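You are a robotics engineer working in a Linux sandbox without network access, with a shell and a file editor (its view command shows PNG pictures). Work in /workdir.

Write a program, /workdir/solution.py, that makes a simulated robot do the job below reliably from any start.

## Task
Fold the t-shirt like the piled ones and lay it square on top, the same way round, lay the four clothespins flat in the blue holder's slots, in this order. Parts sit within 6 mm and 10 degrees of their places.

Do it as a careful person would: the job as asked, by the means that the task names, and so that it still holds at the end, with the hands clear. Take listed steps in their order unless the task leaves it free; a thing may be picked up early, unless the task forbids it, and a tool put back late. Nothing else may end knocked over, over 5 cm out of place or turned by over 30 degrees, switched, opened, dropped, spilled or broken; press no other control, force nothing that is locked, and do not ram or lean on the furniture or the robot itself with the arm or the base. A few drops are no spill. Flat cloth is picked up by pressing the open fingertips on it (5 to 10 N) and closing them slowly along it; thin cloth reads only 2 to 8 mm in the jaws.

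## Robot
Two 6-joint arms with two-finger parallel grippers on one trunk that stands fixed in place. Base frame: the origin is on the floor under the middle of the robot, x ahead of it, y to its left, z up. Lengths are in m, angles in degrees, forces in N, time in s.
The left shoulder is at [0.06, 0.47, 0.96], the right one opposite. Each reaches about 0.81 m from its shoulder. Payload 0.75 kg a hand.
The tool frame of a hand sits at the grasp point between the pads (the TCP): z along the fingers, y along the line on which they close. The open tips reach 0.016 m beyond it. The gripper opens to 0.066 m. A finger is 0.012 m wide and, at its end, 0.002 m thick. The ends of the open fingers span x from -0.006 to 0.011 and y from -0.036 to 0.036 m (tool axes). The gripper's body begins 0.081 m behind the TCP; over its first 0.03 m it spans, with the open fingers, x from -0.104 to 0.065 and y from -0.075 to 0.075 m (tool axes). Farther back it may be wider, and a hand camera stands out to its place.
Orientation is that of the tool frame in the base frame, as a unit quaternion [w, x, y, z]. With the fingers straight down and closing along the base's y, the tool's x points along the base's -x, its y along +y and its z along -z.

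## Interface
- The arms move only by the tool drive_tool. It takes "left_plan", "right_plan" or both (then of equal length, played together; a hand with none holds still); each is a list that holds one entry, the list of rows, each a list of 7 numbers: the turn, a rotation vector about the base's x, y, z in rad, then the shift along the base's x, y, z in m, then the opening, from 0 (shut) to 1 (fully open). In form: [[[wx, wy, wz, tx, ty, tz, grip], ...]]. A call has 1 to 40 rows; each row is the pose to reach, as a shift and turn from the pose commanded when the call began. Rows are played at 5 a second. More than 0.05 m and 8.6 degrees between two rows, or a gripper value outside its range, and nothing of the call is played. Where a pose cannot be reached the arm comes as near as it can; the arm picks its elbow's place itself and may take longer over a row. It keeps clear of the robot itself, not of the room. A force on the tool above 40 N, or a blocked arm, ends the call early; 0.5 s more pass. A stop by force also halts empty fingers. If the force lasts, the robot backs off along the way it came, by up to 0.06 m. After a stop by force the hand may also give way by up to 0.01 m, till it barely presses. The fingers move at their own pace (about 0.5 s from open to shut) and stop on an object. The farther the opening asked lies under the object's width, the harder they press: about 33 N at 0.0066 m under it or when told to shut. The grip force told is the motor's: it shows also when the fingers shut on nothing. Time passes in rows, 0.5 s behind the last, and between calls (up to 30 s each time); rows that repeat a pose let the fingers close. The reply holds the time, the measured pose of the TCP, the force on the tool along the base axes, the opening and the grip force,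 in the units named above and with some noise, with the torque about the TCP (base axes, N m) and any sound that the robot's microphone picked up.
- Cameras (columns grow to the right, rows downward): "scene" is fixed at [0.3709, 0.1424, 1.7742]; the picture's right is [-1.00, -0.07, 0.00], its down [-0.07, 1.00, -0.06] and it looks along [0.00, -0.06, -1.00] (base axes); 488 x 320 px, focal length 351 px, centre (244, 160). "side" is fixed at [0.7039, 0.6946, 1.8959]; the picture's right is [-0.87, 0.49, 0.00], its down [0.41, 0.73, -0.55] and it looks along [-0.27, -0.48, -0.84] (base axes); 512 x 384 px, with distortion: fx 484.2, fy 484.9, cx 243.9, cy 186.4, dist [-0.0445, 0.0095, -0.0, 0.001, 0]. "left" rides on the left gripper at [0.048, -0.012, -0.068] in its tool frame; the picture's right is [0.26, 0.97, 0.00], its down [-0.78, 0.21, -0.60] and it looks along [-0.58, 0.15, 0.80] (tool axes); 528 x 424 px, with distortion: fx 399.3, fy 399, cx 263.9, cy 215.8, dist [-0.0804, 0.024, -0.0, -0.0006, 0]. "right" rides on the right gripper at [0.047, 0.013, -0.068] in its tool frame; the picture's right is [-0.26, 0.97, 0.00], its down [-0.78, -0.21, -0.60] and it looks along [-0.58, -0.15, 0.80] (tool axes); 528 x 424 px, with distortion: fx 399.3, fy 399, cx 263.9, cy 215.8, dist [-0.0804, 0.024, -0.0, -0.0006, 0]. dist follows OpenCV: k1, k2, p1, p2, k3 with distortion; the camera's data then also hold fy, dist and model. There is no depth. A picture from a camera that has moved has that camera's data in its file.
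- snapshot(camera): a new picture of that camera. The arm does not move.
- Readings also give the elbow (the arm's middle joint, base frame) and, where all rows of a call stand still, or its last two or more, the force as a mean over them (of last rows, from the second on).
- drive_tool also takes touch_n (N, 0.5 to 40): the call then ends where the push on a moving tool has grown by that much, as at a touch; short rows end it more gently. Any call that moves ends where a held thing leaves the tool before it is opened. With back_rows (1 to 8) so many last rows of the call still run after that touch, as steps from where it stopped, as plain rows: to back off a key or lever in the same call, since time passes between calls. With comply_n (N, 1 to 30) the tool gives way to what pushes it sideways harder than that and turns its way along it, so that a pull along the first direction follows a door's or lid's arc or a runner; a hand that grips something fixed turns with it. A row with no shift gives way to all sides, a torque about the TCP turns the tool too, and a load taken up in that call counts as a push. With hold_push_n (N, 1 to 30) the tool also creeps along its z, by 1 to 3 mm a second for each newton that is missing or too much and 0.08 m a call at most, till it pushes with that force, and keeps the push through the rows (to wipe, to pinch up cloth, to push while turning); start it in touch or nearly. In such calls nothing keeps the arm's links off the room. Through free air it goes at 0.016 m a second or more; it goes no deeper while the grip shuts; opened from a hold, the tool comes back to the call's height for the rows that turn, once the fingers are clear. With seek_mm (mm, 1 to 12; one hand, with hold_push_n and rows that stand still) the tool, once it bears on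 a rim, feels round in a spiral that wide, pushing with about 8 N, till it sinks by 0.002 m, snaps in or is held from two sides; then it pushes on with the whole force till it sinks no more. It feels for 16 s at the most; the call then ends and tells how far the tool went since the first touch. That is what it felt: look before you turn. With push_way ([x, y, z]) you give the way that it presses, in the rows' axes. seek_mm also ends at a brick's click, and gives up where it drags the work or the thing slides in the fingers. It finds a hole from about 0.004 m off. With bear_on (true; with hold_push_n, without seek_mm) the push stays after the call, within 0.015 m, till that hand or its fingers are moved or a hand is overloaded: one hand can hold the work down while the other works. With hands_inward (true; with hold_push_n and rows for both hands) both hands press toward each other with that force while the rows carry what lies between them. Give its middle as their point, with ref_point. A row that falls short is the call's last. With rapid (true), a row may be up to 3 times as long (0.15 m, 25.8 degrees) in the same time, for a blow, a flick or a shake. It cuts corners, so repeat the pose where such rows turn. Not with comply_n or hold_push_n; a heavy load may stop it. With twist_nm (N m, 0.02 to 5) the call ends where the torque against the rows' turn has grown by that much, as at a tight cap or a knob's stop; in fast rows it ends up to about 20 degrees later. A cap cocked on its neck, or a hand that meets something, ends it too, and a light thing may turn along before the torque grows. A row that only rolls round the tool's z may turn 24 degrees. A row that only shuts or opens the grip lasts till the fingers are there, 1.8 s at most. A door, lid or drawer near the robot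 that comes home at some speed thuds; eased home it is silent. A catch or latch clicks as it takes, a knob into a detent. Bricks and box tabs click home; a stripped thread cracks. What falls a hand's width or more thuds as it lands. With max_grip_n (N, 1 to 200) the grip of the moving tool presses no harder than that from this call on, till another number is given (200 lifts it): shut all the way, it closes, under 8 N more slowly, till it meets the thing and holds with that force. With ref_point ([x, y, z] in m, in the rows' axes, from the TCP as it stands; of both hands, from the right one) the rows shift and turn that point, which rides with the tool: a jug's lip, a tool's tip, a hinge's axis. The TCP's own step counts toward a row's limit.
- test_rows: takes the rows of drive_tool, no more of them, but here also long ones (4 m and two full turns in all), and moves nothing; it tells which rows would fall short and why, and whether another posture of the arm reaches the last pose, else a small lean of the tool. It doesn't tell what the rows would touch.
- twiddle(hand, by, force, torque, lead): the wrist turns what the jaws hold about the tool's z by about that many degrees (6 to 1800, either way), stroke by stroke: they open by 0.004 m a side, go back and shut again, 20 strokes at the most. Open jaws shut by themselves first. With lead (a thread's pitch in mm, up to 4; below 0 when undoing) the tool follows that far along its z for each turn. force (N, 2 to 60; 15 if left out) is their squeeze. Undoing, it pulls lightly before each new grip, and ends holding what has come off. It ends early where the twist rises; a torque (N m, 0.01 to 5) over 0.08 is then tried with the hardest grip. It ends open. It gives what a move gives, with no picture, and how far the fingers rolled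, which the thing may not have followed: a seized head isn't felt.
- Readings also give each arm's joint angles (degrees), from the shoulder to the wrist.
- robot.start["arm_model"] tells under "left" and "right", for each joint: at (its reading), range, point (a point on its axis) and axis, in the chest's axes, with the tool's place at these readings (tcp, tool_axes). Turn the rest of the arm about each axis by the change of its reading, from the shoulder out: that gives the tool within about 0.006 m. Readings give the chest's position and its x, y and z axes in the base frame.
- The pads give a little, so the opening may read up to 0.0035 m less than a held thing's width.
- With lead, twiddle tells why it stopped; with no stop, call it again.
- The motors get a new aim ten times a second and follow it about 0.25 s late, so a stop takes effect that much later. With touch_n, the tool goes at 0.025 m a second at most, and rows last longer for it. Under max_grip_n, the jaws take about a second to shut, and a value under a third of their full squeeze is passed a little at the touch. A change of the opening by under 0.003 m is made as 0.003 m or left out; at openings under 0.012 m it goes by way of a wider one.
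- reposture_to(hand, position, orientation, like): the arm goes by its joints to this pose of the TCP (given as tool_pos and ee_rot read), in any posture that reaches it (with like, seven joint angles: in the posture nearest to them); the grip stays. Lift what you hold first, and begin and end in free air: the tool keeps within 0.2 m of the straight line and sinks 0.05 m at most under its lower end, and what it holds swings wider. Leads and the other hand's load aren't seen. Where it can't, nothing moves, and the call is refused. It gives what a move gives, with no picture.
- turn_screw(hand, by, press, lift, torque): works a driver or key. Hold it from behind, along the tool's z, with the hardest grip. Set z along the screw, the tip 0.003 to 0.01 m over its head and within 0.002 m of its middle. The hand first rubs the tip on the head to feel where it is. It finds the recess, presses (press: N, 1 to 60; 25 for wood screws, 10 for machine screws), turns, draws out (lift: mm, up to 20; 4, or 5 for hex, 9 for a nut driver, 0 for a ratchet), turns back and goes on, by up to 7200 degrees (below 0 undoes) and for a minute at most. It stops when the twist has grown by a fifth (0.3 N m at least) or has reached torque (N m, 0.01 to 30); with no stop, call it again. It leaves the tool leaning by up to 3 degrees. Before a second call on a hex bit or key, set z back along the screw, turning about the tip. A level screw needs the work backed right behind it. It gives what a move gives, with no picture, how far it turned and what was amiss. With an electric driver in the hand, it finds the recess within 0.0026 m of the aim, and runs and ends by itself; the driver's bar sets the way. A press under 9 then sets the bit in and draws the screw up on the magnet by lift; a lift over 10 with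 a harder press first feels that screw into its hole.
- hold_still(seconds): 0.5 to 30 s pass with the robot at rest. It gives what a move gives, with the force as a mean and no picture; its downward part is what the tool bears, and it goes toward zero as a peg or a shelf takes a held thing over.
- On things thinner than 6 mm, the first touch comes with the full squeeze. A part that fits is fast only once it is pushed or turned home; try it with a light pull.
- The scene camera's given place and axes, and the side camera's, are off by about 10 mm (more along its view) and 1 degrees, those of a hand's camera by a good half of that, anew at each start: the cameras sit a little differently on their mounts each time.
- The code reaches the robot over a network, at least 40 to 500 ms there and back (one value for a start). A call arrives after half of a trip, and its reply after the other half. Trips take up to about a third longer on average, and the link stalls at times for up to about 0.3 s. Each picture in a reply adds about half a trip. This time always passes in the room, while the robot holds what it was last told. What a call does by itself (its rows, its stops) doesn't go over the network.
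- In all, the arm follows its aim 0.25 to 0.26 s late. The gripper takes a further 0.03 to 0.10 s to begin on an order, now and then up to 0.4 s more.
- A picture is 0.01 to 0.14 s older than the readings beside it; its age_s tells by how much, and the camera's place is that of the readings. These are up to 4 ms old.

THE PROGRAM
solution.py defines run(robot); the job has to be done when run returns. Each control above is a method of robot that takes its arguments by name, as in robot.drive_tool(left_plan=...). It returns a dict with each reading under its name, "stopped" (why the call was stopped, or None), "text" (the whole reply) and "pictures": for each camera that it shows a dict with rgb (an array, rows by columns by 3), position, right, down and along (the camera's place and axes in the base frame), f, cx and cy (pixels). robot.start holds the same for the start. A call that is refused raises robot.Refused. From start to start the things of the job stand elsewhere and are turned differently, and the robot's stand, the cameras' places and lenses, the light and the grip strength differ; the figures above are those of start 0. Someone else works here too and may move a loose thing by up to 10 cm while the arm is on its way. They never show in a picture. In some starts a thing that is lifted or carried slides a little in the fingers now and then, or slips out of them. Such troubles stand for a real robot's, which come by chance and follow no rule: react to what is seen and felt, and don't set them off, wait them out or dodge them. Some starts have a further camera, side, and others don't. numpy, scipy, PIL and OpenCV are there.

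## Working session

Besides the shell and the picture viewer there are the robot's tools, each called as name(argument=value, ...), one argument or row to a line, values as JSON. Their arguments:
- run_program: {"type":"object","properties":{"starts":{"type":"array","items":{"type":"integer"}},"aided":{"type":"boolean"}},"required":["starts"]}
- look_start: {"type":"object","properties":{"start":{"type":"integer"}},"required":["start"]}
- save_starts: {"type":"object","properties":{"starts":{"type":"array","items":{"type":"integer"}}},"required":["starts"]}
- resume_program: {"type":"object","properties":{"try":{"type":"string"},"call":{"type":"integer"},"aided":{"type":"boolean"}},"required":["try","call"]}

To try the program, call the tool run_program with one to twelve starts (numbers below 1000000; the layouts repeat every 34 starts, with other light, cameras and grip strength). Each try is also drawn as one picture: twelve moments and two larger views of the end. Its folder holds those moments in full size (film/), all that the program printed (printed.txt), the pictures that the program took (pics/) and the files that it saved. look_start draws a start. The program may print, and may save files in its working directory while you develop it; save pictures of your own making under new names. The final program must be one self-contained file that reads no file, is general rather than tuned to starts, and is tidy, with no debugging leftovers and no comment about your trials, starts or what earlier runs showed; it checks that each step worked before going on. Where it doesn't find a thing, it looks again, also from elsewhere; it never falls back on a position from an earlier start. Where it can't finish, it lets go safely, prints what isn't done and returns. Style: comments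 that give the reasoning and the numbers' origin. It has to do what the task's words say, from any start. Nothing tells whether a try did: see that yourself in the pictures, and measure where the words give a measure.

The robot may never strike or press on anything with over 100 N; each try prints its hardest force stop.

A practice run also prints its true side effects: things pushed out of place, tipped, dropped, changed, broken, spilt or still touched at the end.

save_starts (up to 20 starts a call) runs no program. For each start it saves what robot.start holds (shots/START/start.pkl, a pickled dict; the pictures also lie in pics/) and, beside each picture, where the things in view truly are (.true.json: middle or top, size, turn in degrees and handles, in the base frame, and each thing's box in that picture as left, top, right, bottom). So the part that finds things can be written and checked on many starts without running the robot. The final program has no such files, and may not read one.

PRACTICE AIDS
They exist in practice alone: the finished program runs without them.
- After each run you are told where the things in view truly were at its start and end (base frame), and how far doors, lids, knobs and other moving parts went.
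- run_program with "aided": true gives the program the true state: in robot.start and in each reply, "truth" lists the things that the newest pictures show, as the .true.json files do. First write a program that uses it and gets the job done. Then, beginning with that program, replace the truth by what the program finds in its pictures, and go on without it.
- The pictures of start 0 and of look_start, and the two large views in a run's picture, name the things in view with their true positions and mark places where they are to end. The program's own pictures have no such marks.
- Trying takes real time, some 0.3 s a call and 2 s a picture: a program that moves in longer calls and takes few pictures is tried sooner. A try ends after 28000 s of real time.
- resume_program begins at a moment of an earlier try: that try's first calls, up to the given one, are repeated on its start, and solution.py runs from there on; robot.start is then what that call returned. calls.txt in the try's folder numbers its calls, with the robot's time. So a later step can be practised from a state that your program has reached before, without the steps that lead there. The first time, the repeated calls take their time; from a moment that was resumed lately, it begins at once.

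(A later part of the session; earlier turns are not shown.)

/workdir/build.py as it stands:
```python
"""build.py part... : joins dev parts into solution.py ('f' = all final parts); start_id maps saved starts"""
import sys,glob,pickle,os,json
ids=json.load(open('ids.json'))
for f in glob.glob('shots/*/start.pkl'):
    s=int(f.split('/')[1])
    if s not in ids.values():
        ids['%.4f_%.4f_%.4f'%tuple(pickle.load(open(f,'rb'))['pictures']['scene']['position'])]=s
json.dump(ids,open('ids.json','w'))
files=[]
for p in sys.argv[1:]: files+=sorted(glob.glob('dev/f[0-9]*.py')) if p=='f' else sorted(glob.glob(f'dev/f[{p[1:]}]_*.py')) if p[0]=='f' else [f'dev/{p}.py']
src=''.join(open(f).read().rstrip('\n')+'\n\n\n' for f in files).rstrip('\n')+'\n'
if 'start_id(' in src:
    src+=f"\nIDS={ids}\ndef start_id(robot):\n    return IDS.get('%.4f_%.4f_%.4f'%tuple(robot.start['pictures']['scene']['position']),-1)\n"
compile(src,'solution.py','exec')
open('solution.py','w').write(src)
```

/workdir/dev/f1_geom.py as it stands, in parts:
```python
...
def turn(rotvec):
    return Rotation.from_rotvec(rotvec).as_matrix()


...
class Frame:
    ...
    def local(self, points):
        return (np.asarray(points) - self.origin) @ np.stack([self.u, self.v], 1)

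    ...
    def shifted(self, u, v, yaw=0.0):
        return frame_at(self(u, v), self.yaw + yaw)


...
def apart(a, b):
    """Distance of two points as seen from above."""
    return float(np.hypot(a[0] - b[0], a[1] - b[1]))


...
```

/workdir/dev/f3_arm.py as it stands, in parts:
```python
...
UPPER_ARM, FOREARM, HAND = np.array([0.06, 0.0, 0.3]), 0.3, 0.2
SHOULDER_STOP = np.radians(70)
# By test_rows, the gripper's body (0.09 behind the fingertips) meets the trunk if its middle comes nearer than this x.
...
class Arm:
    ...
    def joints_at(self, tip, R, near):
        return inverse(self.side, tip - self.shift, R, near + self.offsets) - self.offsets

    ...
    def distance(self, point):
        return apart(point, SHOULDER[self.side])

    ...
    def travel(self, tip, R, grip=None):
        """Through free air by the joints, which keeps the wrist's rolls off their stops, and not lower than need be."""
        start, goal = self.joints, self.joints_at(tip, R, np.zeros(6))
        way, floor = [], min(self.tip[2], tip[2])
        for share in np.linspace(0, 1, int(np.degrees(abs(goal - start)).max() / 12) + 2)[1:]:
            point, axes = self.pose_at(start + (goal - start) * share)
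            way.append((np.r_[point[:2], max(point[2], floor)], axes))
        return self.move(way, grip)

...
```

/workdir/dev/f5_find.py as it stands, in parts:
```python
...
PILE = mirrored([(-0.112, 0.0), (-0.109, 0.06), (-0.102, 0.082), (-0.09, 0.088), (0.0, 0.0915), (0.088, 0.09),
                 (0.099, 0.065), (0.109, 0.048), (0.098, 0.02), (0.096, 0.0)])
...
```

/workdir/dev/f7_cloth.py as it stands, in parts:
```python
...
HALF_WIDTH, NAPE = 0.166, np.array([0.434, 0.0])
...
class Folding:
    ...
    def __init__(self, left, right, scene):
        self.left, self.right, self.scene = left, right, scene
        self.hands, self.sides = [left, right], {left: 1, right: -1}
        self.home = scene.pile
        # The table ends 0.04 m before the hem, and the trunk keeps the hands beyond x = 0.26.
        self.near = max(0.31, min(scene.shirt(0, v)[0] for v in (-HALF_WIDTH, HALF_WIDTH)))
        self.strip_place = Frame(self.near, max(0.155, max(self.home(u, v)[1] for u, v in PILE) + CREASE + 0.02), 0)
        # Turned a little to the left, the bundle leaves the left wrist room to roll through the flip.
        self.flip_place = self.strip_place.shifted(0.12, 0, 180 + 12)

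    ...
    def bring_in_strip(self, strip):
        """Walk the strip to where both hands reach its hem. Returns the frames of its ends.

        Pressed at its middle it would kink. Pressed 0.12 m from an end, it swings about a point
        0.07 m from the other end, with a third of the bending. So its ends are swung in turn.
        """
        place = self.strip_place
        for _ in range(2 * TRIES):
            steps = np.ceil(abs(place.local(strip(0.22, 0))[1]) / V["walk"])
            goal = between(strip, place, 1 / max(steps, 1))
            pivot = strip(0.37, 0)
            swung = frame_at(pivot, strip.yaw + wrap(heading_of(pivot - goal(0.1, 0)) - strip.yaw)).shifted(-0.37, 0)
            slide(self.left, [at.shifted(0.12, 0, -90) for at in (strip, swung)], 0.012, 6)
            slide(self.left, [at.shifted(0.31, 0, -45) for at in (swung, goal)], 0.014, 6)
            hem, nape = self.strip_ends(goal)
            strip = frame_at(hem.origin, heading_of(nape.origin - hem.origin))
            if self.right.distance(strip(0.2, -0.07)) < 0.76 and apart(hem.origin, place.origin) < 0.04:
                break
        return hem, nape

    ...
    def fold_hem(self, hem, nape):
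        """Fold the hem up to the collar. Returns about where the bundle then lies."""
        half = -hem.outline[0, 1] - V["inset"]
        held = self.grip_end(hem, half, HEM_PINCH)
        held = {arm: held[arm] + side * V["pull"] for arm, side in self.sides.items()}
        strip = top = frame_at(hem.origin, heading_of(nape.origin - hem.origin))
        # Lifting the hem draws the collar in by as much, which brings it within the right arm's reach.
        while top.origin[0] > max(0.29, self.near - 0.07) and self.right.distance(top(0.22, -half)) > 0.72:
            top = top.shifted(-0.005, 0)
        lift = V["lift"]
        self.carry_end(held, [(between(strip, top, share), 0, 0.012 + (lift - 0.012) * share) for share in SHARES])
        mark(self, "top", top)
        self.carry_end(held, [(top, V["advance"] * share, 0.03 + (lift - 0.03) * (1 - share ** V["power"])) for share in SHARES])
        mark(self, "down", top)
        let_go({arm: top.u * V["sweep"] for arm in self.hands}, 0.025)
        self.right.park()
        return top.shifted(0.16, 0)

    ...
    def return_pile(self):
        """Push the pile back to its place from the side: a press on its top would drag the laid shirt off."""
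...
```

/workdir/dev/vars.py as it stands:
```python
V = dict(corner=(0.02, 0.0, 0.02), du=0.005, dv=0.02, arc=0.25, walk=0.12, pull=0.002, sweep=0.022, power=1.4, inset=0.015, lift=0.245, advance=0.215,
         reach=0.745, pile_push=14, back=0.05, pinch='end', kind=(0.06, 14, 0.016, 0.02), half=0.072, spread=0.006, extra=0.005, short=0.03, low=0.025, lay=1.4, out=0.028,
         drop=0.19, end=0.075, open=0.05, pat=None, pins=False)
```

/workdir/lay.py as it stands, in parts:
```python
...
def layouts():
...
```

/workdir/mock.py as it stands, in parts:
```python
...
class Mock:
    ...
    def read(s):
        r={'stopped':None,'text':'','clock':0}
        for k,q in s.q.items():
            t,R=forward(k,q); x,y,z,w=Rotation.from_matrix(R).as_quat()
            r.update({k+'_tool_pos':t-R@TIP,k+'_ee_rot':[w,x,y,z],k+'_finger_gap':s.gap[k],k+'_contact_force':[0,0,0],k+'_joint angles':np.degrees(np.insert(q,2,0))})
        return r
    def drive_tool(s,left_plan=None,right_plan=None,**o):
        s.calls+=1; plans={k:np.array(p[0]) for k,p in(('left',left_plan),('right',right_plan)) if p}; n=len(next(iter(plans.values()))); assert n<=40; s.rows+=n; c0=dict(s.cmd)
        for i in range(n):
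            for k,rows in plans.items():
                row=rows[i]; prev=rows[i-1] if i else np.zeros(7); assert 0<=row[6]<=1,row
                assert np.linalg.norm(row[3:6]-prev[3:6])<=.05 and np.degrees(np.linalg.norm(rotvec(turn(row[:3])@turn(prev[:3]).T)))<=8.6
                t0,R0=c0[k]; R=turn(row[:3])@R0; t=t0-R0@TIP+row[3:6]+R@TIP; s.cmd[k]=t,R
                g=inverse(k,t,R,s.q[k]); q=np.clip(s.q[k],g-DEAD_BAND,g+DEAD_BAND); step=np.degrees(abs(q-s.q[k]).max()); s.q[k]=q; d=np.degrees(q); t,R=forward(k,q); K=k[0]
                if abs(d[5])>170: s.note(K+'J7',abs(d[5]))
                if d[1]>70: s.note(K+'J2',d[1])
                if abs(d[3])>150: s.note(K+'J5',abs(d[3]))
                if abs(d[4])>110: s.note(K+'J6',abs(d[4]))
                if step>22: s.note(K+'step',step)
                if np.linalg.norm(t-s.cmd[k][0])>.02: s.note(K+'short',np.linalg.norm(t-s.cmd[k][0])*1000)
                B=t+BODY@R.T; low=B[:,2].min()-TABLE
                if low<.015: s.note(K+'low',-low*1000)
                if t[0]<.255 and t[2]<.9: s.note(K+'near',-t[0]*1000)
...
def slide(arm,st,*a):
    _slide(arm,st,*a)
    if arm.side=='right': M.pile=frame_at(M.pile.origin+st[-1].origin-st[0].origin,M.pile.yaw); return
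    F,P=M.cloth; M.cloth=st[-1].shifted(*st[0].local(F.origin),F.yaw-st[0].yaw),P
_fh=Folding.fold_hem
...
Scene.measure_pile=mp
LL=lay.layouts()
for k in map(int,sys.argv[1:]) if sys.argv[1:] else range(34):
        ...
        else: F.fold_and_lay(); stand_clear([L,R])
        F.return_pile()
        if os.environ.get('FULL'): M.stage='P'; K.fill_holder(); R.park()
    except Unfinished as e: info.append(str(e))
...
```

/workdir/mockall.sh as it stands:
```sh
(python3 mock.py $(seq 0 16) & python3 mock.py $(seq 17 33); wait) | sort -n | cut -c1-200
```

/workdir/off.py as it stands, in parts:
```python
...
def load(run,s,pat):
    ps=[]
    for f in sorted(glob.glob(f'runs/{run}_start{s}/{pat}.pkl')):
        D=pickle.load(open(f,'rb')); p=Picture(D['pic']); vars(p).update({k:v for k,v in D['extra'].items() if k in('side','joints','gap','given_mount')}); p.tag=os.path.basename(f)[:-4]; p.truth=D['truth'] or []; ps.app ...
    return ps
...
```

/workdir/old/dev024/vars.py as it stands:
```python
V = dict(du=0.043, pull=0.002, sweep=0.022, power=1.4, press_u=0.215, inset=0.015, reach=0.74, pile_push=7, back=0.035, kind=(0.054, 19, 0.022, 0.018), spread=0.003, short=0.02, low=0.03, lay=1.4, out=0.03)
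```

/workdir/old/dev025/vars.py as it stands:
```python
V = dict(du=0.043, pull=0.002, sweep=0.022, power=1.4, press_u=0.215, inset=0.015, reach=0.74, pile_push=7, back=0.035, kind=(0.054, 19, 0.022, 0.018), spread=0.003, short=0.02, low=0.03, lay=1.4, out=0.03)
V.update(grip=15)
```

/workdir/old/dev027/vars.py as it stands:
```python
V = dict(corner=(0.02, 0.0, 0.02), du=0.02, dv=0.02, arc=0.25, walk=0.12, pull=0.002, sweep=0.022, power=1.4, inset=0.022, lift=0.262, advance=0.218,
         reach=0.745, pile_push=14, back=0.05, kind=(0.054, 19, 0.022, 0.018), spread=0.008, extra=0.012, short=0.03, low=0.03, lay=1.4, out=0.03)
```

```bash
cd /workdir; Q=Y python3 mock.py 2 | tail -22; python3 - <<'E'
import re
s=open('/workdir/mock.py').read()
s=s.replace("                if abs(d[5])>170:","                if os.environ.get('QQ')==s.stage and k=='left' and len(plans)==2: print('   ',d.round(),t.round(2),R[:,2].round(2))\n                if abs(d[5])>170:")
open('/workdir/mock.py','w').write(s)
E
QQ=Y python3 mock.py 2 | awk 'NR%2==0' | head -50
```

```text
1 [ 43  24 137  -3 -18 -17] [0.35 0.19 0.75]
9 [ 40  25 135 -10 -18 -14] [0.37 0.19 0.75]
2 [ 40  25 135 -10 -18 -14] [0.37 0.19 0.75]
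2 [ 49  49  71  40  36 -86] [0.41 0.06 0.79]
1 [ 49  51  71  42  34 -89] [0.41 0.06 0.77]
1 [ 49  53  71  44  33 -91] [0.41 0.06 0.75]
9 [ 49  56  64  41  36 -88] [0.42 0.07 0.75]
2 [ 49  56  64  41  36 -88] [0.42 0.07 0.75]
25 [  39   28   66 -150  -67  120] [ 33  16  85  32  62 -64] [0.44 0.04 1.  ] [ 0.43 -0.12  1.  ]
1 [  39   28   66 -150  -67  119] [ 34  15  85  32  61 -65] [0.43 0.04 1.  ] [ 0.43 -0.11  1.  ]
2 [  39   28   70 -149  -63  116] [ 34  16  89  33  57 -68] [0.43 0.04 0.97] [ 0.43 -0.11  0.97]
6 [  33   51   42 -149  -67  114] [ 26  38  66  34  62 -73] [0.54 0.03 0.91] [ 0.54 -0.12  0.91]
10 [  33   63   46 -147  -24  106] [ 23  62  42  35  53 -76] [0.65 0.02 0.81] [ 0.65 -0.12  0.81]
1 [  33   63   46 -147  -24  107] [ 23  61  42  35  53 -76] [0.65 0.02 0.82] [ 0.65 -0.12  0.81]
9 [  35   62   41 -176  -15  136] [ 23  58  38  29  48 -70] [0.69 0.02 0.89] [ 0.69 -0.12  0.88]
1 [  35   61   40 -176  -16  136] [0.69 0.02 0.9 ]
1 [ 23  55  41  29  46 -69] [ 0.69 -0.12  0.9 ]
2 [  35   61   40 -176  -16  136] [0.69 0.02 0.9 ]
2 [ 23  55  41  29  46 -69] [ 0.69 -0.12  0.9 ]
37 [ -4 -18 113   0  85  -4] [0.32 0.49 1.02]
21 [ -4 -18 113   0  85  -4] [ 0.32 -0.49  1.02]
2 parked 2 in [-3] y 0.16 [121, 50, 5] 299 49 1748 {'Y:lstep': 25, 'Y:lJ5': 176}
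    [ 35.  22. 133. -56. -15.  28.] [0.37 0.2  0.77] [ 0.32 -0.48 -0.82]
    [ 31.  19. 130. -94. -20.  63.] [0.37 0.2  0.78] [ 0.21 -0.53 -0.82]
    [  29.   13.  129. -115.  -23.   84.] [0.38 0.21 0.82] [ 0.21 -0.53 -0.82]
    [  28.    8.  126. -129.  -28.   99.] [0.38 0.21 0.86] [ 0.21 -0.52 -0.82]
    [  27.    4.  122. -139.  -34.  109.] [0.39 0.21 0.9 ] [ 0.21 -0.52 -0.82]
    [  26.    1.  117. -145.  -41.  116.] [0.4  0.22 0.94] [ 0.21 -0.52 -0.82]
    [  25.   -1.  111. -149.  -48.  121.] [0.41 0.22 0.98] [ 0.21 -0.52 -0.82]
    [  26.   -0.  106. -150.  -52.  122.] [0.41 0.21 1.  ] [ 0.19 -0.53 -0.82]
    [  29.    4.  101. -150.  -54.  122.] [0.42 0.18 1.  ] [ 0.15 -0.54 -0.82]
    [  31.    8.   95. -150.  -55.  121.] [0.42 0.15 1.  ] [ 0.11 -0.55 -0.82]
    [  34.   14.   86. -150.  -59.  120.] [0.43 0.11 1.  ] [ 0.06 -0.56 -0.82]
    [  38.   23.   74. -150.  -64.  120.] [0.43 0.06 1.  ] [ 0.   -0.57 -0.82]
    [  39.   28.   66. -150.  -67.  119.] [0.43 0.04 1.  ] [-0.03 -0.57 -0.82]
    [  39.   28.   70. -149.  -63.  116.] [0.43 0.04 0.97] [-0.03 -0.57 -0.82]
    [  37.   36.   60. -149.  -66.  116.] [0.47 0.03 0.96] [-0.03 -0.57 -0.82]
    [  35.   45.   49. -149.  -70.  115.] [0.51 0.03 0.94] [-0.03 -0.57 -0.82]
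    [  33.   51.   42. -149.  -67.  114.] [0.54 0.03 0.91] [ 0.03 -0.59 -0.81]
    [  32.   57.   38. -149.  -60.  113.] [0.58 0.03 0.88] [ 0.13 -0.61 -0.78]
    [  32.   58.   40. -149.  -53.  111.] [0.6  0.03 0.86] [ 0.21 -0.62 -0.76]
    [  32.   60.   40. -149.  -46.  110.] [0.62 0.03 0.84] [ 0.29 -0.62 -0.73]
    [  32.   62.   41. -148.  -38.  109.] [0.63 0.03 0.83] [ 0.37 -0.62 -0.69]
    [  33.   63.   46. -147.  -24.  106.] [0.65 0.02 0.81] [ 0.51 -0.6  -0.62]
    [  34.   63.   47. -148.  -21.  108.] [0.66 0.02 0.82] [ 0.55 -0.59 -0.59]
    [  34.   63.   47. -151.  -14.  111.] [0.67 0.02 0.82] [ 0.62 -0.57 -0.53]
    [  35.   64.   47. -161.   -7.  121.] [0.68 0.02 0.82] [ 0.7  -0.54 -0.47]
    [  35.   63.   44. -171.  -11.  131.] [0.69 0.02 0.85] [ 0.71 -0.53 -0.46]
    [  35.   62.   41. -176.  -15.  136.] [0.69 0.02 0.89] [ 0.72 -0.53 -0.45]
```

```bash
cd /workdir; for s in 2 3 7 8 9 14 19 20 24 25 28 30; do sed -n '/== H/,/== T/p' runs/027_start$s/log.txt | grep -E "^(pinch True|top|down) t=[0-9.]+ l" | sed -E 's/.*q=(\[[^]]*\]).*/\1/' | tr '\n' ' ' | tr -s ' '; echo; done; python3 -c "
import pickle
s=pickle.load(open('shots/0/start.pkl','rb'))
m=s['arm_model']['left']
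print([j['range'] for j in (m['joints'] if isinstance(m,dict) and 'joints' in m else m)])"
```

```text
[ 31. 27. 134. 112. 24. -163.] [ 35. -14. 127. 34. 49. -74.] [ 19. 36. 102. 50. 41. -110.] 
[ 27. 24. 138. 115. 29. -163.] [ 28. -13. 125. 40. 56. -76.] [ 15. 39. 96. 53. 47. -108.] 
[ 27. 27. 130. 104. 25. -151.] [ 32. -13. 128. 40. 50. -74.] [ 18. 36. 102. 57. 41. -109.] 
[ 30. 24. 141. 116. 27. -168.] [ 28. -15. 126. 35. 56. -77.] [ 15. 37. 100. 51. 44. -112.] 
[ 33. 25. 139. 116. 26. -164.] [ 33. -14. 127. 35. 52. -73.] [ 19. 37. 100. 50. 43. -106.] 
[ 27. 25. 136. 109. 26. -158.] [ 30. -16. 128. 37. 53. -75.] [ 16. 36. 102. 52. 43. -109.] 
[ 27. 28. 130. 100. 26. -150.] [ 30. -11. 127. 36. 53. -79.] [ 18. 37. 102. 50. 44. -109.] 
[ 35. 26. 136. 119. 25. -164.] [ 35. -10. 123. 36. 49. -71.] [ 19. 39. 96. 51. 42. -105.] 
[ 37. 25. 135. 121. 24. -167.] [ 37. -12. 124. 36. 49. -72.] [ 20. 38. 99. 53. 41. -110.] 
[ 30. 22. 146. 135. 29. -175.] [ 28. -19. 132. 39. 54. -75.] [ 14. 32. 109. 58. 42. -115.] 
[ 30. 25. 137. 116. 26. -166.] [ 30. -13. 125. 37. 53. -77.] [ 17. 38. 98. 51. 44. -110.] 
[ 33. 25. 138. 112. 28. -167.] [ 33. -13. 124. 31. 55. -75.] [ 19. 39. 97. 47. 46. -110.] Traceback (most recent call last):
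  File "<string>", line 5, in <module>
    print([j['range'] for j in (m['joints'] if isinstance(m,dict) and 'joints' in m else m)])
           ~^^^^^^^^^
TypeError: string indices must be integers, not 'str'
```

```bash
cd /workdir; python3 - <<'E'
s=open('dev/f3_arm.py').read()
s=s.replace('''        start, goal = self.joints, self.joints_at(tip, R, np.zeros(6))
''','''        # Of the wrist's two postures, the one that nods forward leads on to far and high poses without a half turn.
        postures = [self.joints_at(tip, R, np.radians([0, 0, 0, roll, 0, 0])) for roll in (0, 50, -50)]
        start, goal = self.joints, max(postures, key=lambda q: q[4] > 0 and abs(q[5]) < ROLL_STOP)
''').replace('''SHOULDER_STOP = np.radians(70)''','''SHOULDER_STOP, ROLL_STOP = np.radians([70, 175])''')
open('dev/f3_arm.py','w').write(s)
s=open('dev/f7_cloth.py').read()
s=s.replace("self.near = max(0.31,","self.near = max(0.335,").replace("self.strip_place.shifted(0.12, 0, 180 + 12)","self.strip_place.shifted(0.115, 0, 180 + (-8 if V['pinch'] == 'end' else 12))")
s=s.replace("max(0.29, self.near - 0.07)","max(0.29, self.near - 0.08)")
open('dev/f7_cloth.py','w').write(s)
s=open('mock.py').read()
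s=s.replace("    F,P=M.cloth; M.cloth=st[-1].shifted(*st[0].local(F.origin),F.yaw-st[0].yaw),P","    F,P=M.cloth; F=st[-1].shifted(*st[0].local(F.origin),F.yaw-st[0].yaw)\n    if os.environ.get('NOISE'): F=F.shifted(*RNG.normal(0,.006,2),RNG.normal(0,5 if P is PILE else 1))\n    M.cloth=F,P")
s=s.replace("LL=lay.layouts()","LL=lay.layouts(); RNG=np.random.default_rng(int(os.environ.get('NOISE',0)))")
s=s.replace("if abs(d[5])>170:","if abs(d[5])>165:").replace("        F.return_pile()\n","        if not os.environ.get('NOB'): F.return_pile()\n")
open('mock.py','w').write(s)
E
time NOISE=1 NOB=1 bash mockall.sh
```

```text
0 parked 2 in [] y 0.17 [] 280 45 1562 {}
1 parked 2 in [] y 0.16 [] 273 43 1540 {'T:lJ6': 110, 'M:rJ6': 110, 'Y:lJ7': 169}
2 parked 2 in [-3] y 0.16 [] 280 44 1572 {'T:lJ6': 110}
3 parked 1 in [] y 0.16 [] 253 41 1482 {'T:lJ6': 110}
4 parked 3 in [] y 0.16 [] 290 45 1619 {'T:lJ6': 111}
5 parked 2 in [] y 0.16 [] 278 44 1569 {'K:rnear': -249, 'T:lJ6': 110}
6 parked 1 in [] y 0.16 [] 240 39 1422 {'T:lJ6': 110, 'M:rJ6': 112, 'Y:rJ6': 110}
7 parked 1 in [-1] y 0.16 [] 254 41 1478 {'T:lJ6': 111, 'Y:lJ7': 165}
8 parked 1 in [] y 0.16 [] 260 42 1505 {'T:lJ6': 110}
9 parked 2 in [] y 0.16 [] 266 43 1477 {'K:rnear': -250, 'L:lnear': -233, 'D:lnear': -233, 'R:lnear': -232, 'W:lnear': -234, 'T:lJ6': 110, 'M:rJ6': 114}
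10 parked 1 in [] y 0.16 [] 260 42 1525 {'T:lJ6': 110}
11 incomplete
12 parked 1 in [] y 0.16 [] 260 42 1515 {'T:lJ6': 110, 'M:rJ6': 110}
13 parked 2 in [] y 0.16 [] 266 43 1497 {'K:rnear': -252, 'T:lJ6': 110}
14 parked 2 in [] y 0.16 [] 272 43 1541 {'T:lJ6': 110, 'Y:lJ7': 168}
15 parked 3 in [] y 0.16 [] 291 45 1598 {'T:lJ6': 110, 'Y:lJ7': 170}
16 parked 2 in [] y 0.16 [] 266 43 1509 {'T:lJ6': 110}
17 parked 0 in [] y 0.16 [] 235 39 1429 {'T:lJ6': 110, 'Y:lJ7': 168}
18 parked 1 in [-1] y 0.16 [] 248 41 1465 {'L:lnear': -251, 'D:lnear': -251, 'R:lnear': -250, 'W:lnear': -252, 'T:lJ6': 110, 'Y:lJ7': 170}
19 parked 2 in [] y 0.16 [] 293 46 1655 {'W:lJ6': 111}
20 parked 2 in [] y 0.16 [] 259 41 1477 {'T:lJ6': 110, 'Y:lJ7': 167}
21 parked 3 in [] y 0.16 [] 285 45 1539 {'T:lJ6': 110, 'Y:lJ7': 166}
22 parked 3 in [] y 0.16 [] 375 57 1991 {'W:lJ2': 82, 'W:lstep': 29}
23 parked 2 in [] y 0.16 [] 271 43 1544 {'T:lJ6': 110}
24 parked 2 in [] y 0.16 [] 266 43 1493 {'T:lJ6': 110, 'M:rJ6': 112, 'Y:lJ7': 169}
25 parked 1 in [] y 0.16 [] 260 42 1529 {'T:lJ6': 110}
26 parked 3 in [] y 0.16 [] 284 45 1557 {'Y:lJ7': 171}
27 parked 3 in [] y 0.16 [] 285 45 1544 {'T:lJ6': 110}
28 parked 1 in [-12] y 0.16 [] 254 41 1471 {'T:lJ6': 110, 'Y:lJ7': 170}
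29 incomplete
30 parked 1 in [] y 0.16 [] 248 41 1428 {'T:lJ6': 110, 'Y:lJ7': 168}
31 parked 4 in [] y 0.16 [] 308 47 1644 {'T:lJ6': 110, 'Y:lJ7': 170}
32 parked 3 in [] y 0.16 [] 296 46 1634 {'T:lJ6': 110}
33 parked 1 in [] y 0.16 [] 240 39 1393 {'L:lnear': -219, 'D:lnear': -219, 'R:lnear': -222, 'W:lnear': -222, 'T:lJ6': 110, 'Y:lJ7': 173}
real	1m38.876s
user	2m56.485s
sys	0m10.142s
```

```bash
cd /workdir; python3 - <<'E'
s=open('dev/f7_cloth.py').read()
s=s.replace("self.near = max(0.335, min(scene.shirt(0, v)[0] for v in (-HALF_WIDTH, HALF_WIDTH)))","self.near = max(0.335, min(scene.shirt(0, v)[0] for v in (-HALF_WIDTH, HALF_WIDTH)) - 0.01)")
s=s.replace("if self.right.distance(strip(0.2, -0.07)) < 0.76 and apart(hem.origin, place.origin) < 0.04:","if abs(place.local(strip(0.22, 0))[1]) < 0.025 and apart(hem.origin, place.origin) < 0.03:")
s=s.replace("self.strip_place.shifted(0.115, 0, 180 + (-8 if","self.strip_place.shifted(0.12, 0, 180 + (-13 if").replace("max(0.29, self.near - 0.08)","max(0.29, self.near - 0.06)")
open('dev/f7_cloth.py','w').write(s)
import lay
for k,l in lay.layouts().items() if isinstance(lay.layouts(),dict) else enumerate(lay.layouts()):
    S=l['S']; print(k, round(min(S(0,v)[0] for v in (-.166,.166)),3), round(S.origin[1],2), round(S.yaw), end=' | ')
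E
NOISE=2 NOB=1 bash mockall.sh | sed -E "s/'[A-Z]:.J6': 11[0-4],? ?//g" | grep -v '{}'
```

```text
0 0.346 0.39 1 | 1 0.328 0.24 -1 | 2 0.337 0.25 0 | 3 0.294 0.22 1 | 4 0.338 0.24 -4 | 5 0.27 0.21 10 | 6 0.255 0.25 -3 | 7 0.344 0.25 -6 | 8 0.289 0.24 -3 | 9 0.214 0.29 -2 | 10 0.274 0.24 -1 | 11 0.345 0.31 0 | 12 0.3 0.21 1 | 13 0.28 0.32 4 | 14 0.327 0.28 -2 | 15 0.315 0.3 -1 | 16 0.299 0.34 0 | 17 0.251 0.19 4 | 18 0.23 0.34 -3 | 19 0.363 0.26 -2 | 20 0.267 0.26 -2 | 21 0.287 0.3 0 | 22 0.396 0.28 0 | 23 0.336 0.25 0 | 24 0.258 0.26 5 | 25 0.286 0.2 0 | 26 0.286 0.37 -2 | 27 0.287 0.3 0 | 28 0.324 0.28 1 | 29 0.341 0.32 1 | 30 0.26 0.29 2 | 31 0.324 0.33 -1 | 32 0.336 0.28 4 | 33 0.204 0.22 1 | 5 parked 2 in [] y 0.16 [] 271 43 1540 {'K:rnear': -249, }
9 parked 2 in [] y 0.16 [] 272 44 1498 {'K:rnear': -250, 'L:lnear': -233, 'D:lnear': -233, 'R:lnear': -232, 'W:lnear': -234, }
11 incomplete
13 parked 2 in [] y 0.16 [] 265 43 1490 {'K:rnear': -252, }
15 parked 3 in [] y 0.16 [] 297 46 1636 {'Y:lstep': 22}
18 parked 1 in [-1] y 0.16 [] 254 42 1495 {'L:lnear': -251, 'D:lnear': -251, 'R:lnear': -250, 'W:lnear': -252, }
29 incomplete
33 parked 1 in [] y 0.16 [] 239 39 1393 {'L:lnear': -219, 'D:lnear': -219, 'R:lnear': -227, 'W:lnear': -227, }
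```

```bash
cd /workdir; python3 build.py f dbg vars hooks y6; python3 -c "import solution"
```

```text
(no output)
```

run_program(
  starts=[2,3,7,8,9,14,19,20,24,25,28,30],
  aided=true,
)

```text
start 2: the program ran to its end; ended at 672 s after 375 calls; force stops 0; side effects: none; picture: runs/028_start2/film.png
truly, at the start (base frame, m): orange t-shirt middle [0.568, 0.251, 0.742], its own corners (two of the hem, then the upper outer ends) [[0.337, 0.084, 0.742], [0.337, 0.417, 0.742], [0.683, 0.503, 0.743], [0.683, -0.002, 0.743]], the middle of its top edge [0.771, 0.251, 0.742], 100% lying open; blue holder middle [0.438, -0.229, 0.746], turned 90.0 degrees; clothespin middle [0.355, -0.104, 0.748], turned 86.0 degrees; clothespin middle [0.433, 0.002, 0.748], turned 1.0 degrees; clothespin middle [0.422, -0.072, 0.748], turned 112.0 degrees; clothespin middle [0.49, -0.103, 0.748], turned -110.0 degrees; folded orange t-shirt middle [0.66, -0.131, 0.771], turned -93.0 degrees; folded orange t-shirt middle [0.67, -0.131, 0.75], turned -95.0 degrees
truly, at the end (base frame, m): orange t-shirt middle [0.694, -0.118, 0.792], its own corners (two of the hem, then the upper outer ends) [[0.799, -0.075, 0.754], [0.807, -0.15, 0.789], [0.694, -0.068, 0.797], [0.691, -0.156, 0.793]], the middle of its top edge [0.779, -0.097, 0.788], 26% lying open; blue holder middle [0.438, -0.242, 0.746], turned 82.0 degrees; clothespin middle [0.355, -0.104, 0.748], turned 86.0 degrees; clothespin middle [0.558, -0.264, 0.748], turned -1.0 degrees; clothespin middle [0.396, -0.101, 0.748], turned 90.0 degrees; clothespin middle [0.349, -0.027, 0.748], turned 179.0 degrees

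start 3: the program ran to its end; ended at 775 s after 377 calls; force stops 0; side effects: none; picture: runs/028_start3/film.png
truly, at the start (base frame, m): orange t-shirt middle [0.529, 0.22, 0.742], its own corners (two of the hem, then the upper outer ends) [[0.301, 0.049, 0.742], [0.294, 0.382, 0.742], [0.639, 0.475, 0.743], [0.649, -0.03, 0.743]], the middle of its top edge [0.732, 0.224, 0.742], 100% lying open; blue holder middle [0.382, -0.278, 0.746], turned -179.0 degrees; clothespin middle [0.299, -0.152, 0.748], turned 86.0 degrees; clothespin middle [0.26, -0.214, 0.748], turned 98.0 degrees; clothespin middle [0.332, -0.046, 0.748], turned -66.0 degrees; clothespin middle [0.418, -0.129, 0.748], turned 59.0 degrees; folded orange t-shirt middle [0.617, -0.207, 0.771], turned -73.0 degrees; folded orange t-shirt middle [0.627, -0.196, 0.75], turned -76.0 degrees
truly, at the end (base frame, m): orange t-shirt middle [0.648, -0.197, 0.796], its own corners (two of the hem, then the upper outer ends) [[0.714, -0.093, 0.789], [0.744, -0.18, 0.801], [0.618, -0.158, 0.795], [0.681, -0.234, 0.797]], the middle of its top edge [0.725, -0.154, 0.799], 25% lying open; blue holder middle [0.382, -0.278, 0.746], turned -179.0 degrees; clothespin middle [0.299, -0.152, 0.748], turned 86.0 degrees; clothespin middle [0.26, -0.214, 0.748], turned 98.0 degrees; clothespin middle [0.332, -0.046, 0.748], turned -66.0 degrees; clothespin middle [0.357, -0.131, 0.748], turned 90.0 degrees; mustard pot middle [0.347, 0.579, 0.757], turned 90.0 degrees; pepper pot middle [0.307, 0.634, 0.768], turned 90.0 degrees; salt pot middle [0.382, 0.634, 0.768], turned 90.0 degrees; egg spoon middle [0.345, 0.685, 0.748], turned -88.0 degrees; egg spoon middle [0.345,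 0.734, 0.748], turned -92.0 degrees
The pile is not back in its place: no hand reaches to push it farther

start 7: the program ran to its end; ended at 637 s after 323 calls; force stops 0; side effects: none; picture: runs/028_start7/film.png
truly, at the start (base frame, m): orange t-shirt middle [0.591, 0.224, 0.742], its own corners (two of the hem, then the upper outer ends) [[0.344, 0.081, 0.742], [0.377, 0.413, 0.742], [0.73, 0.464, 0.743], [0.681, -0.038, 0.743]], the middle of its top edge [0.793, 0.205, 0.742], 100% lying open; blue holder middle [0.397, -0.291, 0.746], turned -90.0 degrees; clothespin middle [0.339, -0.139, 0.748], turned -91.0 degrees; clothespin middle [0.411, -0.025, 0.748], turned -121.0 degrees; clothespin middle [0.502, -0.282, 0.748], turned -96.0 degrees; clothespin middle [0.492, -0.131, 0.748], turned -128.0 degrees; folded orange t-shirt middle [0.732, -0.201, 0.771], turned -84.0 degrees
truly, at the end (base frame, m): orange t-shirt middle [0.797, -0.165, 0.79], its own corners (two of the hem, then the upper outer ends) [[0.894, -0.1, 0.745], [0.891, -0.153, 0.756], [0.777, -0.116, 0.804], [0.815, -0.208, 0.794]], the middle of its top edge [0.875, -0.14, 0.773], 25% lying open; blue holder middle [0.397, -0.291, 0.746], turned -90.0 degrees; clothespin middle [0.339, -0.139, 0.748], turned -91.0 degrees; clothespin middle [0.411, -0.025, 0.748], turned -121.0 degrees; clothespin middle [0.48, -0.327, 0.748], turned -89.0 degrees; clothespin middle [0.385, -0.164, 0.748], turned -91.0 degrees; mustard pot middle [0.397, 0.579, 0.757], turned 90.0 degrees; pepper pot middle [0.357, 0.634, 0.768], turned 90.0 degrees; salt pot middle [0.432, 0.634, 0.768], turned 90.0 degrees; egg spoon middle [0.395, 0.685, 0.748], turned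 -88.0 degrees; egg spoon middle [0.395, 0.734, 0.748], turned -92.0 degrees; egg cup middle [0.359, 0.797, 0.758], turned 90.0 degrees; egg cup middle [0.431, 0.797, 0.758], turned 90.0 degrees

start 8: the program ran to its end; ended at 646 s after 322 calls; force stops 0; side effects: none; picture: runs/028_start8/film.png
truly, at the start (base frame, m): orange t-shirt middle [0.529, 0.226, 0.742], its own corners (two of the hem, then the upper outer ends) [[0.289, 0.071, 0.742], [0.306, 0.404, 0.742], [0.656, 0.472, 0.743], [0.631, -0.032, 0.743]], the middle of its top edge [0.732, 0.216, 0.742], 100% lying open; blue holder middle [0.374, -0.328, 0.746], turned 3.0 degrees; clothespin middle [0.285, -0.097, 0.748], turned -122.0 degrees; clothespin middle [0.346, -0.082, 0.748], turned -99.0 degrees; clothespin middle [0.37, -0.189, 0.748], turned 106.0 degrees; clothespin middle [0.428, -0.154, 0.748], turned -96.0 degrees; folded orange t-shirt middle [0.666, -0.239, 0.771], turned -80.0 degrees; folded orange t-shirt middle [0.677, -0.228, 0.75], turned -83.0 degrees
truly, at the end (base frame, m): orange t-shirt middle [0.664, -0.246, 0.793], its own corners (two of the hem, then the upper outer ends) [[0.77, -0.179, 0.8], [0.771, -0.247, 0.799], [0.661, -0.19, 0.795], [0.674, -0.298, 0.797]], the middle of its top edge [0.753, -0.231, 0.787], 27% lying open; blue holder middle [0.374, -0.328, 0.746], turned 3.0 degrees; clothespin middle [0.285, -0.097, 0.748], turned -122.0 degrees; clothespin middle [0.346, -0.082, 0.748], turned -99.0 degrees; clothespin middle [0.37, -0.189, 0.748], turned 106.0 degrees; clothespin middle [0.319, -0.172, 0.748], turned -90.0 degrees; mustard pot middle [0.347, 0.579, 0.757], turned 90.0 degrees; pepper pot middle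 [0.307, 0.634, 0.768], turned 90.0 degrees; salt pot middle [0.382, 0.634, 0.768], turned 90.0 degrees; egg spoon middle [0.344, 0.686, 0.748], turned -88.0 degrees; egg spoon middle [0.344, 0.734, 0.748], turned -92.0 degrees

start 9: the program ran to its end; ended at 779 s after 389 calls; force stops 0; side effects: none; picture: runs/028_start9/film.png
truly, at the start (base frame, m): orange t-shirt middle [0.452, 0.281, 0.742], its own corners (two of the hem, then the upper outer ends) [[0.214, 0.124, 0.742], [0.228, 0.457, 0.742], [0.577, 0.528, 0.743], [0.556, 0.024, 0.743]], the middle of its top edge [0.655, 0.273, 0.742], 100% lying open; blue holder middle [0.286, -0.257, 0.746], turned -179.0 degrees; clothespin middle [0.271, 0.03, 0.748], turned 84.0 degrees; clothespin middle [0.253, -0.106, 0.748], turned -101.0 degrees; clothespin middle [0.33, -0.106, 0.748], turned 127.0 degrees; clothespin middle [0.439, 0.002, 0.748], turned 161.0 degrees; folded orange t-shirt middle [0.508, -0.198, 0.771], turned -87.0 degrees; folded orange t-shirt middle [0.519, -0.192, 0.75], turned -89.0 degrees
truly, at the end (base frame, m): orange t-shirt middle [0.494, -0.179, 0.797], its own corners (two of the hem, then the upper outer ends) [[0.6, -0.132, 0.802], [0.585, -0.199, 0.799], [0.5, -0.123, 0.807], [0.508, -0.234, 0.805]], the middle of its top edge [0.586, -0.164, 0.798], 25% lying open; blue holder middle [0.286, -0.257, 0.746], turned -179.0 degrees; clothespin middle [0.271, 0.03, 0.748], turned 84.0 degrees; clothespin middle [0.253, -0.106, 0.748], turned -101.0 degrees; clothespin middle [0.335, -0.028, 0.748], turned 0.0 degrees; clothespin middle [0.439, 0.002, 0.748], turned 161.0 degrees; folded orange t-shirt middle [0.485, -0.181, 0.771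], turned -86.0 degrees

start 14: the program ran to its end; ended at 573 s after 328 calls; force stops 1, the hardest at 40 N; side effects: none; picture: runs/028_start14/film.png
truly, at the start (base frame, m): orange t-shirt middle [0.564, 0.273, 0.742], its own corners (two of the hem, then the upper outer ends) [[0.327, 0.114, 0.742], [0.338, 0.447, 0.742], [0.687, 0.522, 0.743], [0.671, 0.017, 0.743]], the middle of its top edge [0.767, 0.267, 0.742], 100% lying open; blue holder middle [0.413, -0.245, 0.746], turned -123.0 degrees; clothespin middle [0.351, -0.078, 0.748], turned 95.0 degrees; clothespin middle [0.399, -0.089, 0.748], turned -82.0 degrees; clothespin middle [0.445, -0.081, 0.748], turned 91.0 degrees; clothespin middle [0.537, 0.023, 0.748], turned -107.0 degrees; folded orange t-shirt middle [0.653, -0.185, 0.771], turned -95.0 degrees
truly, at the end (base frame, m): orange t-shirt middle [0.678, -0.168, 0.793], its own corners (two of the hem, then the upper outer ends) [[0.8, -0.095, 0.777], [0.763, -0.228, 0.795], [0.698, -0.13, 0.791], [0.678, -0.227, 0.791]], the middle of its top edge [0.767, -0.195, 0.794], 28% lying open; blue holder middle [0.413, -0.245, 0.746], turned -123.0 degrees; clothespin middle [0.351, -0.078, 0.748], turned 95.0 degrees; clothespin middle [0.399, -0.089, 0.748], turned -82.0 degrees; clothespin middle [0.344, -0.009, 0.748], turned -1.0 degrees; clothespin middle [0.342, -0.185, 0.748], turned -92.0 degrees; mustard pot middle [0.397, 0.629, 0.757], turned 90.0 degrees; pepper pot middle [0.357, 0.684, 0.768], turned 90.0 degrees; salt pot middle [0.432, 0.684, 0.768], turned 90.0 degrees

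start 19: the program ran to its end; ended at 662 s after 400 calls; force stops 0; side effects: none; picture: runs/028_start19/film.png
truly, at the start (base frame, m): orange t-shirt middle [0.6, 0.253, 0.742], its own corners (two of the hem, then the upper outer ends) [[0.363, 0.094, 0.742], [0.374, 0.427, 0.742], [0.723, 0.501, 0.743], [0.707, -0.003, 0.743]], the middle of its top edge [0.803, 0.246, 0.742], 100% lying open; blue holder middle [0.422, -0.239, 0.746], turned 174.0 degrees; clothespin middle [0.353, -0.036, 0.748], turned 86.0 degrees; clothespin middle [0.393, -0.117, 0.748], turned -94.0 degrees; clothespin middle [0.451, -0.062, 0.748], turned 96.0 degrees; clothespin middle [0.524, 0.023, 0.748], turned -106.0 degrees; folded orange t-shirt middle [0.689, -0.172, 0.771], turned -67.0 degrees
truly, at the end (base frame, m): orange t-shirt middle [0.672, -0.169, 0.793], its own corners (two of the hem, then the upper outer ends) [[0.755, -0.093, 0.792], [0.798, -0.168, 0.801], [0.65, -0.142, 0.793], [0.682, -0.204, 0.787]], the middle of its top edge [0.744, -0.114, 0.793], 28% lying open; blue holder middle [0.422, -0.239, 0.746], turned 174.0 degrees; clothespin middle [0.353, -0.036, 0.748], turned 86.0 degrees; clothespin middle [0.393, -0.117, 0.748], turned -94.0 degrees; clothespin middle [0.436, -0.119, 0.748], turned 89.0 degrees; clothespin middle [0.412, -0.022, 0.748], turned -90.0 degrees

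start 20: the program ran to its end; ended at 644 s after 327 calls; force stops 0; side effects: none; picture: runs/028_start20/film.png
truly, at the start (base frame, m): orange t-shirt middle [0.504, 0.249, 0.742], its own corners (two of the hem, then the upper outer ends) [[0.267, 0.091, 0.742], [0.278, 0.423, 0.742], [0.627, 0.497, 0.743], [0.61, -0.007, 0.743]], the middle of its top edge [0.707, 0.242, 0.742], 100% lying open; blue holder middle [0.377, -0.292, 0.746], turned 170.0 degrees; clothespin middle [0.29, -0.132, 0.748], turned 73.0 degrees; clothespin middle [0.353, -0.052, 0.748], turned -90.0 degrees; clothespin middle [0.44, -0.036, 0.748], turned -56.0 degrees; clothespin middle [0.533, -0.085, 0.748], turned 155.0 degrees; folded orange t-shirt middle [0.587, -0.249, 0.771], turned -89.0 degrees; folded orange t-shirt middle [0.597, -0.245, 0.75], turned -91.0 degrees
truly, at the end (base frame, m): orange t-shirt middle [0.585, -0.262, 0.8], its own corners (two of the hem, then the upper outer ends) [[0.656, -0.18, 0.798], [0.692, -0.224, 0.798], [0.575, -0.272, 0.823], [0.634, -0.27, 0.797]], the middle of its top edge [0.648, -0.32, 0.801], 26% lying open; blue holder middle [0.377, -0.292, 0.746], turned 170.0 degrees; clothespin middle [0.29, -0.132, 0.748], turned 73.0 degrees; clothespin middle [0.353, -0.052, 0.748], turned -90.0 degrees; clothespin middle [0.281, -0.231, 0.748], turned -88.0 degrees; clothespin middle [0.331, -0.158, 0.748], turned -93.0 degrees; mustard pot middle [0.347, 0.579, 0.757], turned 90.0 degrees; pepper pot middle [0.307, 0.634, 0.768], turned 90.0 degrees; salt pot middle [0.382, 0.634, 0.768], turned 90.0 degrees; egg spoon middle [0.344, 0.686, 0.748], turned -88.0 degrees; egg spoon middle [0.344,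 0.734, 0.748], turned -92.0 degrees; egg cup middle [0.309, 0.797, 0.758], turned 90.0 degrees; egg cup middle [0.381, 0.797, 0.758], turned 90.0 degrees

start 24: the program ran to its end; ended at 521 s after 293 calls; force stops 1, the hardest at 40 N; side effects: none; picture: runs/028_start24/film.png
truly, at the start (base frame, m): orange t-shirt middle [0.503, 0.28, 0.742], its own corners (two of the hem, then the upper outer ends) [[0.286, 0.094, 0.742], [0.258, 0.426, 0.742], [0.596, 0.541, 0.743], [0.639, 0.038, 0.743]], the middle of its top edge [0.705, 0.297, 0.742], 100% lying open; blue holder middle [0.308, -0.233, 0.746], turned 22.0 degrees; clothespin middle [0.234, -0.026, 0.748], turned 75.0 degrees; clothespin middle [0.293, -0.071, 0.748], turned -89.0 degrees; clothespin middle [0.37, -0.014, 0.748], turned 102.0 degrees; clothespin middle [0.503, -0.037, 0.748], turned 16.0 degrees; folded orange t-shirt middle [0.527, -0.201, 0.771], turned -86.0 degrees; folded orange t-shirt middle [0.54, -0.195, 0.75], turned -88.0 degrees
truly, at the end (base frame, m): orange t-shirt middle [0.515, -0.232, 0.797], its own corners (two of the hem, then the upper outer ends) [[0.63, -0.165, 0.783], [0.429, -0.225, 0.822], [0.517, -0.29, 0.825], [0.486, -0.229, 0.835]], the middle of its top edge [0.563, -0.336, 0.798], 27% lying open; blue holder middle [0.308, -0.233, 0.746], turned 22.0 degrees; clothespin middle [0.234, -0.026, 0.748], turned 75.0 degrees; clothespin middle [0.293, -0.071, 0.748], turned -89.0 degrees; clothespin middle [0.267, -0.151, 0.748], turned -2.0 degrees; clothespin middle [0.46, -0.007, 0.748], turned -1.0 degrees; mustard pot middle [0.297, 0.629, 0.757], turned 90.0 degrees; folded orange t-shirt middle [0.547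, -0.212, 0.771], turned -87.0 degrees

start 25: the program ran to its end; ended at 565 s after 303 calls; force stops 0; side effects: none; picture: runs/028_start25/film.png
truly, at the start (base frame, m): orange t-shirt middle [0.518, 0.201, 0.742], its own corners (two of the hem, then the upper outer ends) [[0.287, 0.034, 0.742], [0.286, 0.367, 0.742], [0.633, 0.453, 0.743], [0.633, -0.052, 0.743]], the middle of its top edge [0.721, 0.201, 0.742], 100% lying open; blue holder middle [0.36, -0.295, 0.746], turned -93.0 degrees; clothespin middle [0.31, -0.116, 0.748], turned 73.0 degrees; clothespin middle [0.357, -0.111, 0.748], turned -92.0 degrees; clothespin middle [0.467, -0.176, 0.748], turned 113.0 degrees; clothespin middle [0.398, -0.019, 0.748], turned -155.0 degrees; folded orange t-shirt middle [0.655, -0.235, 0.771], turned -89.0 degrees; folded orange t-shirt middle [0.665, -0.231, 0.75], turned -92.0 degrees
truly, at the end (base frame, m): orange t-shirt middle [0.68, -0.24, 0.791], its own corners (two of the hem, then the upper outer ends) [[0.791, -0.167, 0.794], [0.792, -0.255, 0.797], [0.674, -0.192, 0.794], [0.666, -0.289, 0.787]], the middle of its top edge [0.775, -0.231, 0.789], 28% lying open; blue holder middle [0.36, -0.295, 0.746], turned -93.0 degrees; clothespin middle [0.31, -0.116, 0.748], turned 73.0 degrees; clothespin middle [0.357, -0.111, 0.748], turned -92.0 degrees; clothespin middle [0.294, -0.184, 0.748], turned -1.0 degrees; clothespin middle [0.441, -0.355, 0.748], turned -90.0 degrees; mustard pot middle [0.347, 0.579, 0.757], turned 90.0 degrees; pepper pot middle [0.307, 0.634, 0.768], turned 90.0 degrees; salt pot middle [0.382, 0.634, 0.768], turned 90.0 degrees; egg spoon middle [0.344, 0.686, 0.748], turned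 -88.0 degrees

start 28: the program ran to its end; ended at 659 s after 360 calls; force stops 0; side effects: none; picture: runs/028_start28/film.png
truly, at the start (base frame, m): orange t-shirt middle [0.557, 0.284, 0.742], its own corners (two of the hem, then the upper outer ends) [[0.327, 0.116, 0.742], [0.324, 0.448, 0.742], [0.67, 0.537, 0.743], [0.674, 0.033, 0.743]], the middle of its top edge [0.76, 0.286, 0.742], 100% lying open; blue holder middle [0.427, -0.259, 0.746], turned 85.0 degrees; clothespin middle [0.349, -0.019, 0.748], turned 92.0 degrees; clothespin middle [0.403, -0.082, 0.748], turned -88.0 degrees; clothespin middle [0.458, -0.031, 0.748], turned 89.0 degrees; clothespin middle [0.45, 0.039, 0.748], turned -176.0 degrees; folded orange t-shirt middle [0.645, -0.209, 0.771], turned -92.0 degrees; folded orange t-shirt middle [0.655, -0.207, 0.75], turned -94.0 degrees
truly, at the end (base frame, m): orange t-shirt middle [0.654, -0.209, 0.795], its own corners (two of the hem, then the upper outer ends) [[0.739, -0.109, 0.789], [0.769, -0.209, 0.802], [0.643, -0.174, 0.799], [0.675, -0.239, 0.795]], the middle of its top edge [0.748, -0.177, 0.794], 27% lying open; blue holder middle [0.427, -0.259, 0.746], turned 85.0 degrees; clothespin middle [0.349, -0.019, 0.748], turned 92.0 degrees; clothespin middle [0.416, -0.081, 0.747], turned -91.0 degrees; clothespin middle [0.36, -0.12, 0.748], turned 90.0 degrees; clothespin middle [0.449, 0.028, 0.748], turned 171.0 degrees

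start 30: the program ran to its end; ended at 603 s after 347 calls; force stops 0; side effects: none; picture: runs/028_start30/film.png
truly, at the start (base frame, m): orange t-shirt middle [0.497, 0.295, 0.742], its own corners (two of the hem, then the upper outer ends) [[0.271, 0.121, 0.742], [0.26, 0.454, 0.742], [0.603, 0.552, 0.743], [0.621, 0.047, 0.743]], the middle of its top edge [0.7, 0.303, 0.742], 100% lying open; blue holder middle [0.283, -0.248, 0.746], turned 13.0 degrees; clothespin middle [0.373, -0.021, 0.748], turned 61.0 degrees; clothespin middle [0.281, -0.11, 0.748], turned -83.0 degrees; clothespin middle [0.265, -0.026, 0.748], turned 180.0 degrees; clothespin middle [0.377, -0.097, 0.748], turned 11.0 degrees; folded orange t-shirt middle [0.59, -0.137, 0.771], turned -105.0 degrees; folded orange t-shirt middle [0.599, -0.137, 0.75], turned -108.0 degrees
truly, at the end (base frame, m): orange t-shirt middle [0.592, -0.11, 0.798], its own corners (two of the hem, then the upper outer ends) [[0.695, -0.093, 0.792], [0.531, -0.008, 0.758], [0.617, -0.096, 0.803], [0.58, -0.14, 0.782]], the middle of its top edge [0.7, -0.154, 0.789], 25% lying open; blue holder middle [0.283, -0.248, 0.746], turned 13.0 degrees; clothespin middle [0.373, -0.021, 0.748], turned 61.0 degrees; clothespin middle [0.281, -0.11, 0.748], turned -83.0 degrees; clothespin middle [0.265, -0.026, 0.748], turned 180.0 degrees; clothespin middle [0.423, -0.267, 0.748], turned 1.0 degrees
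```

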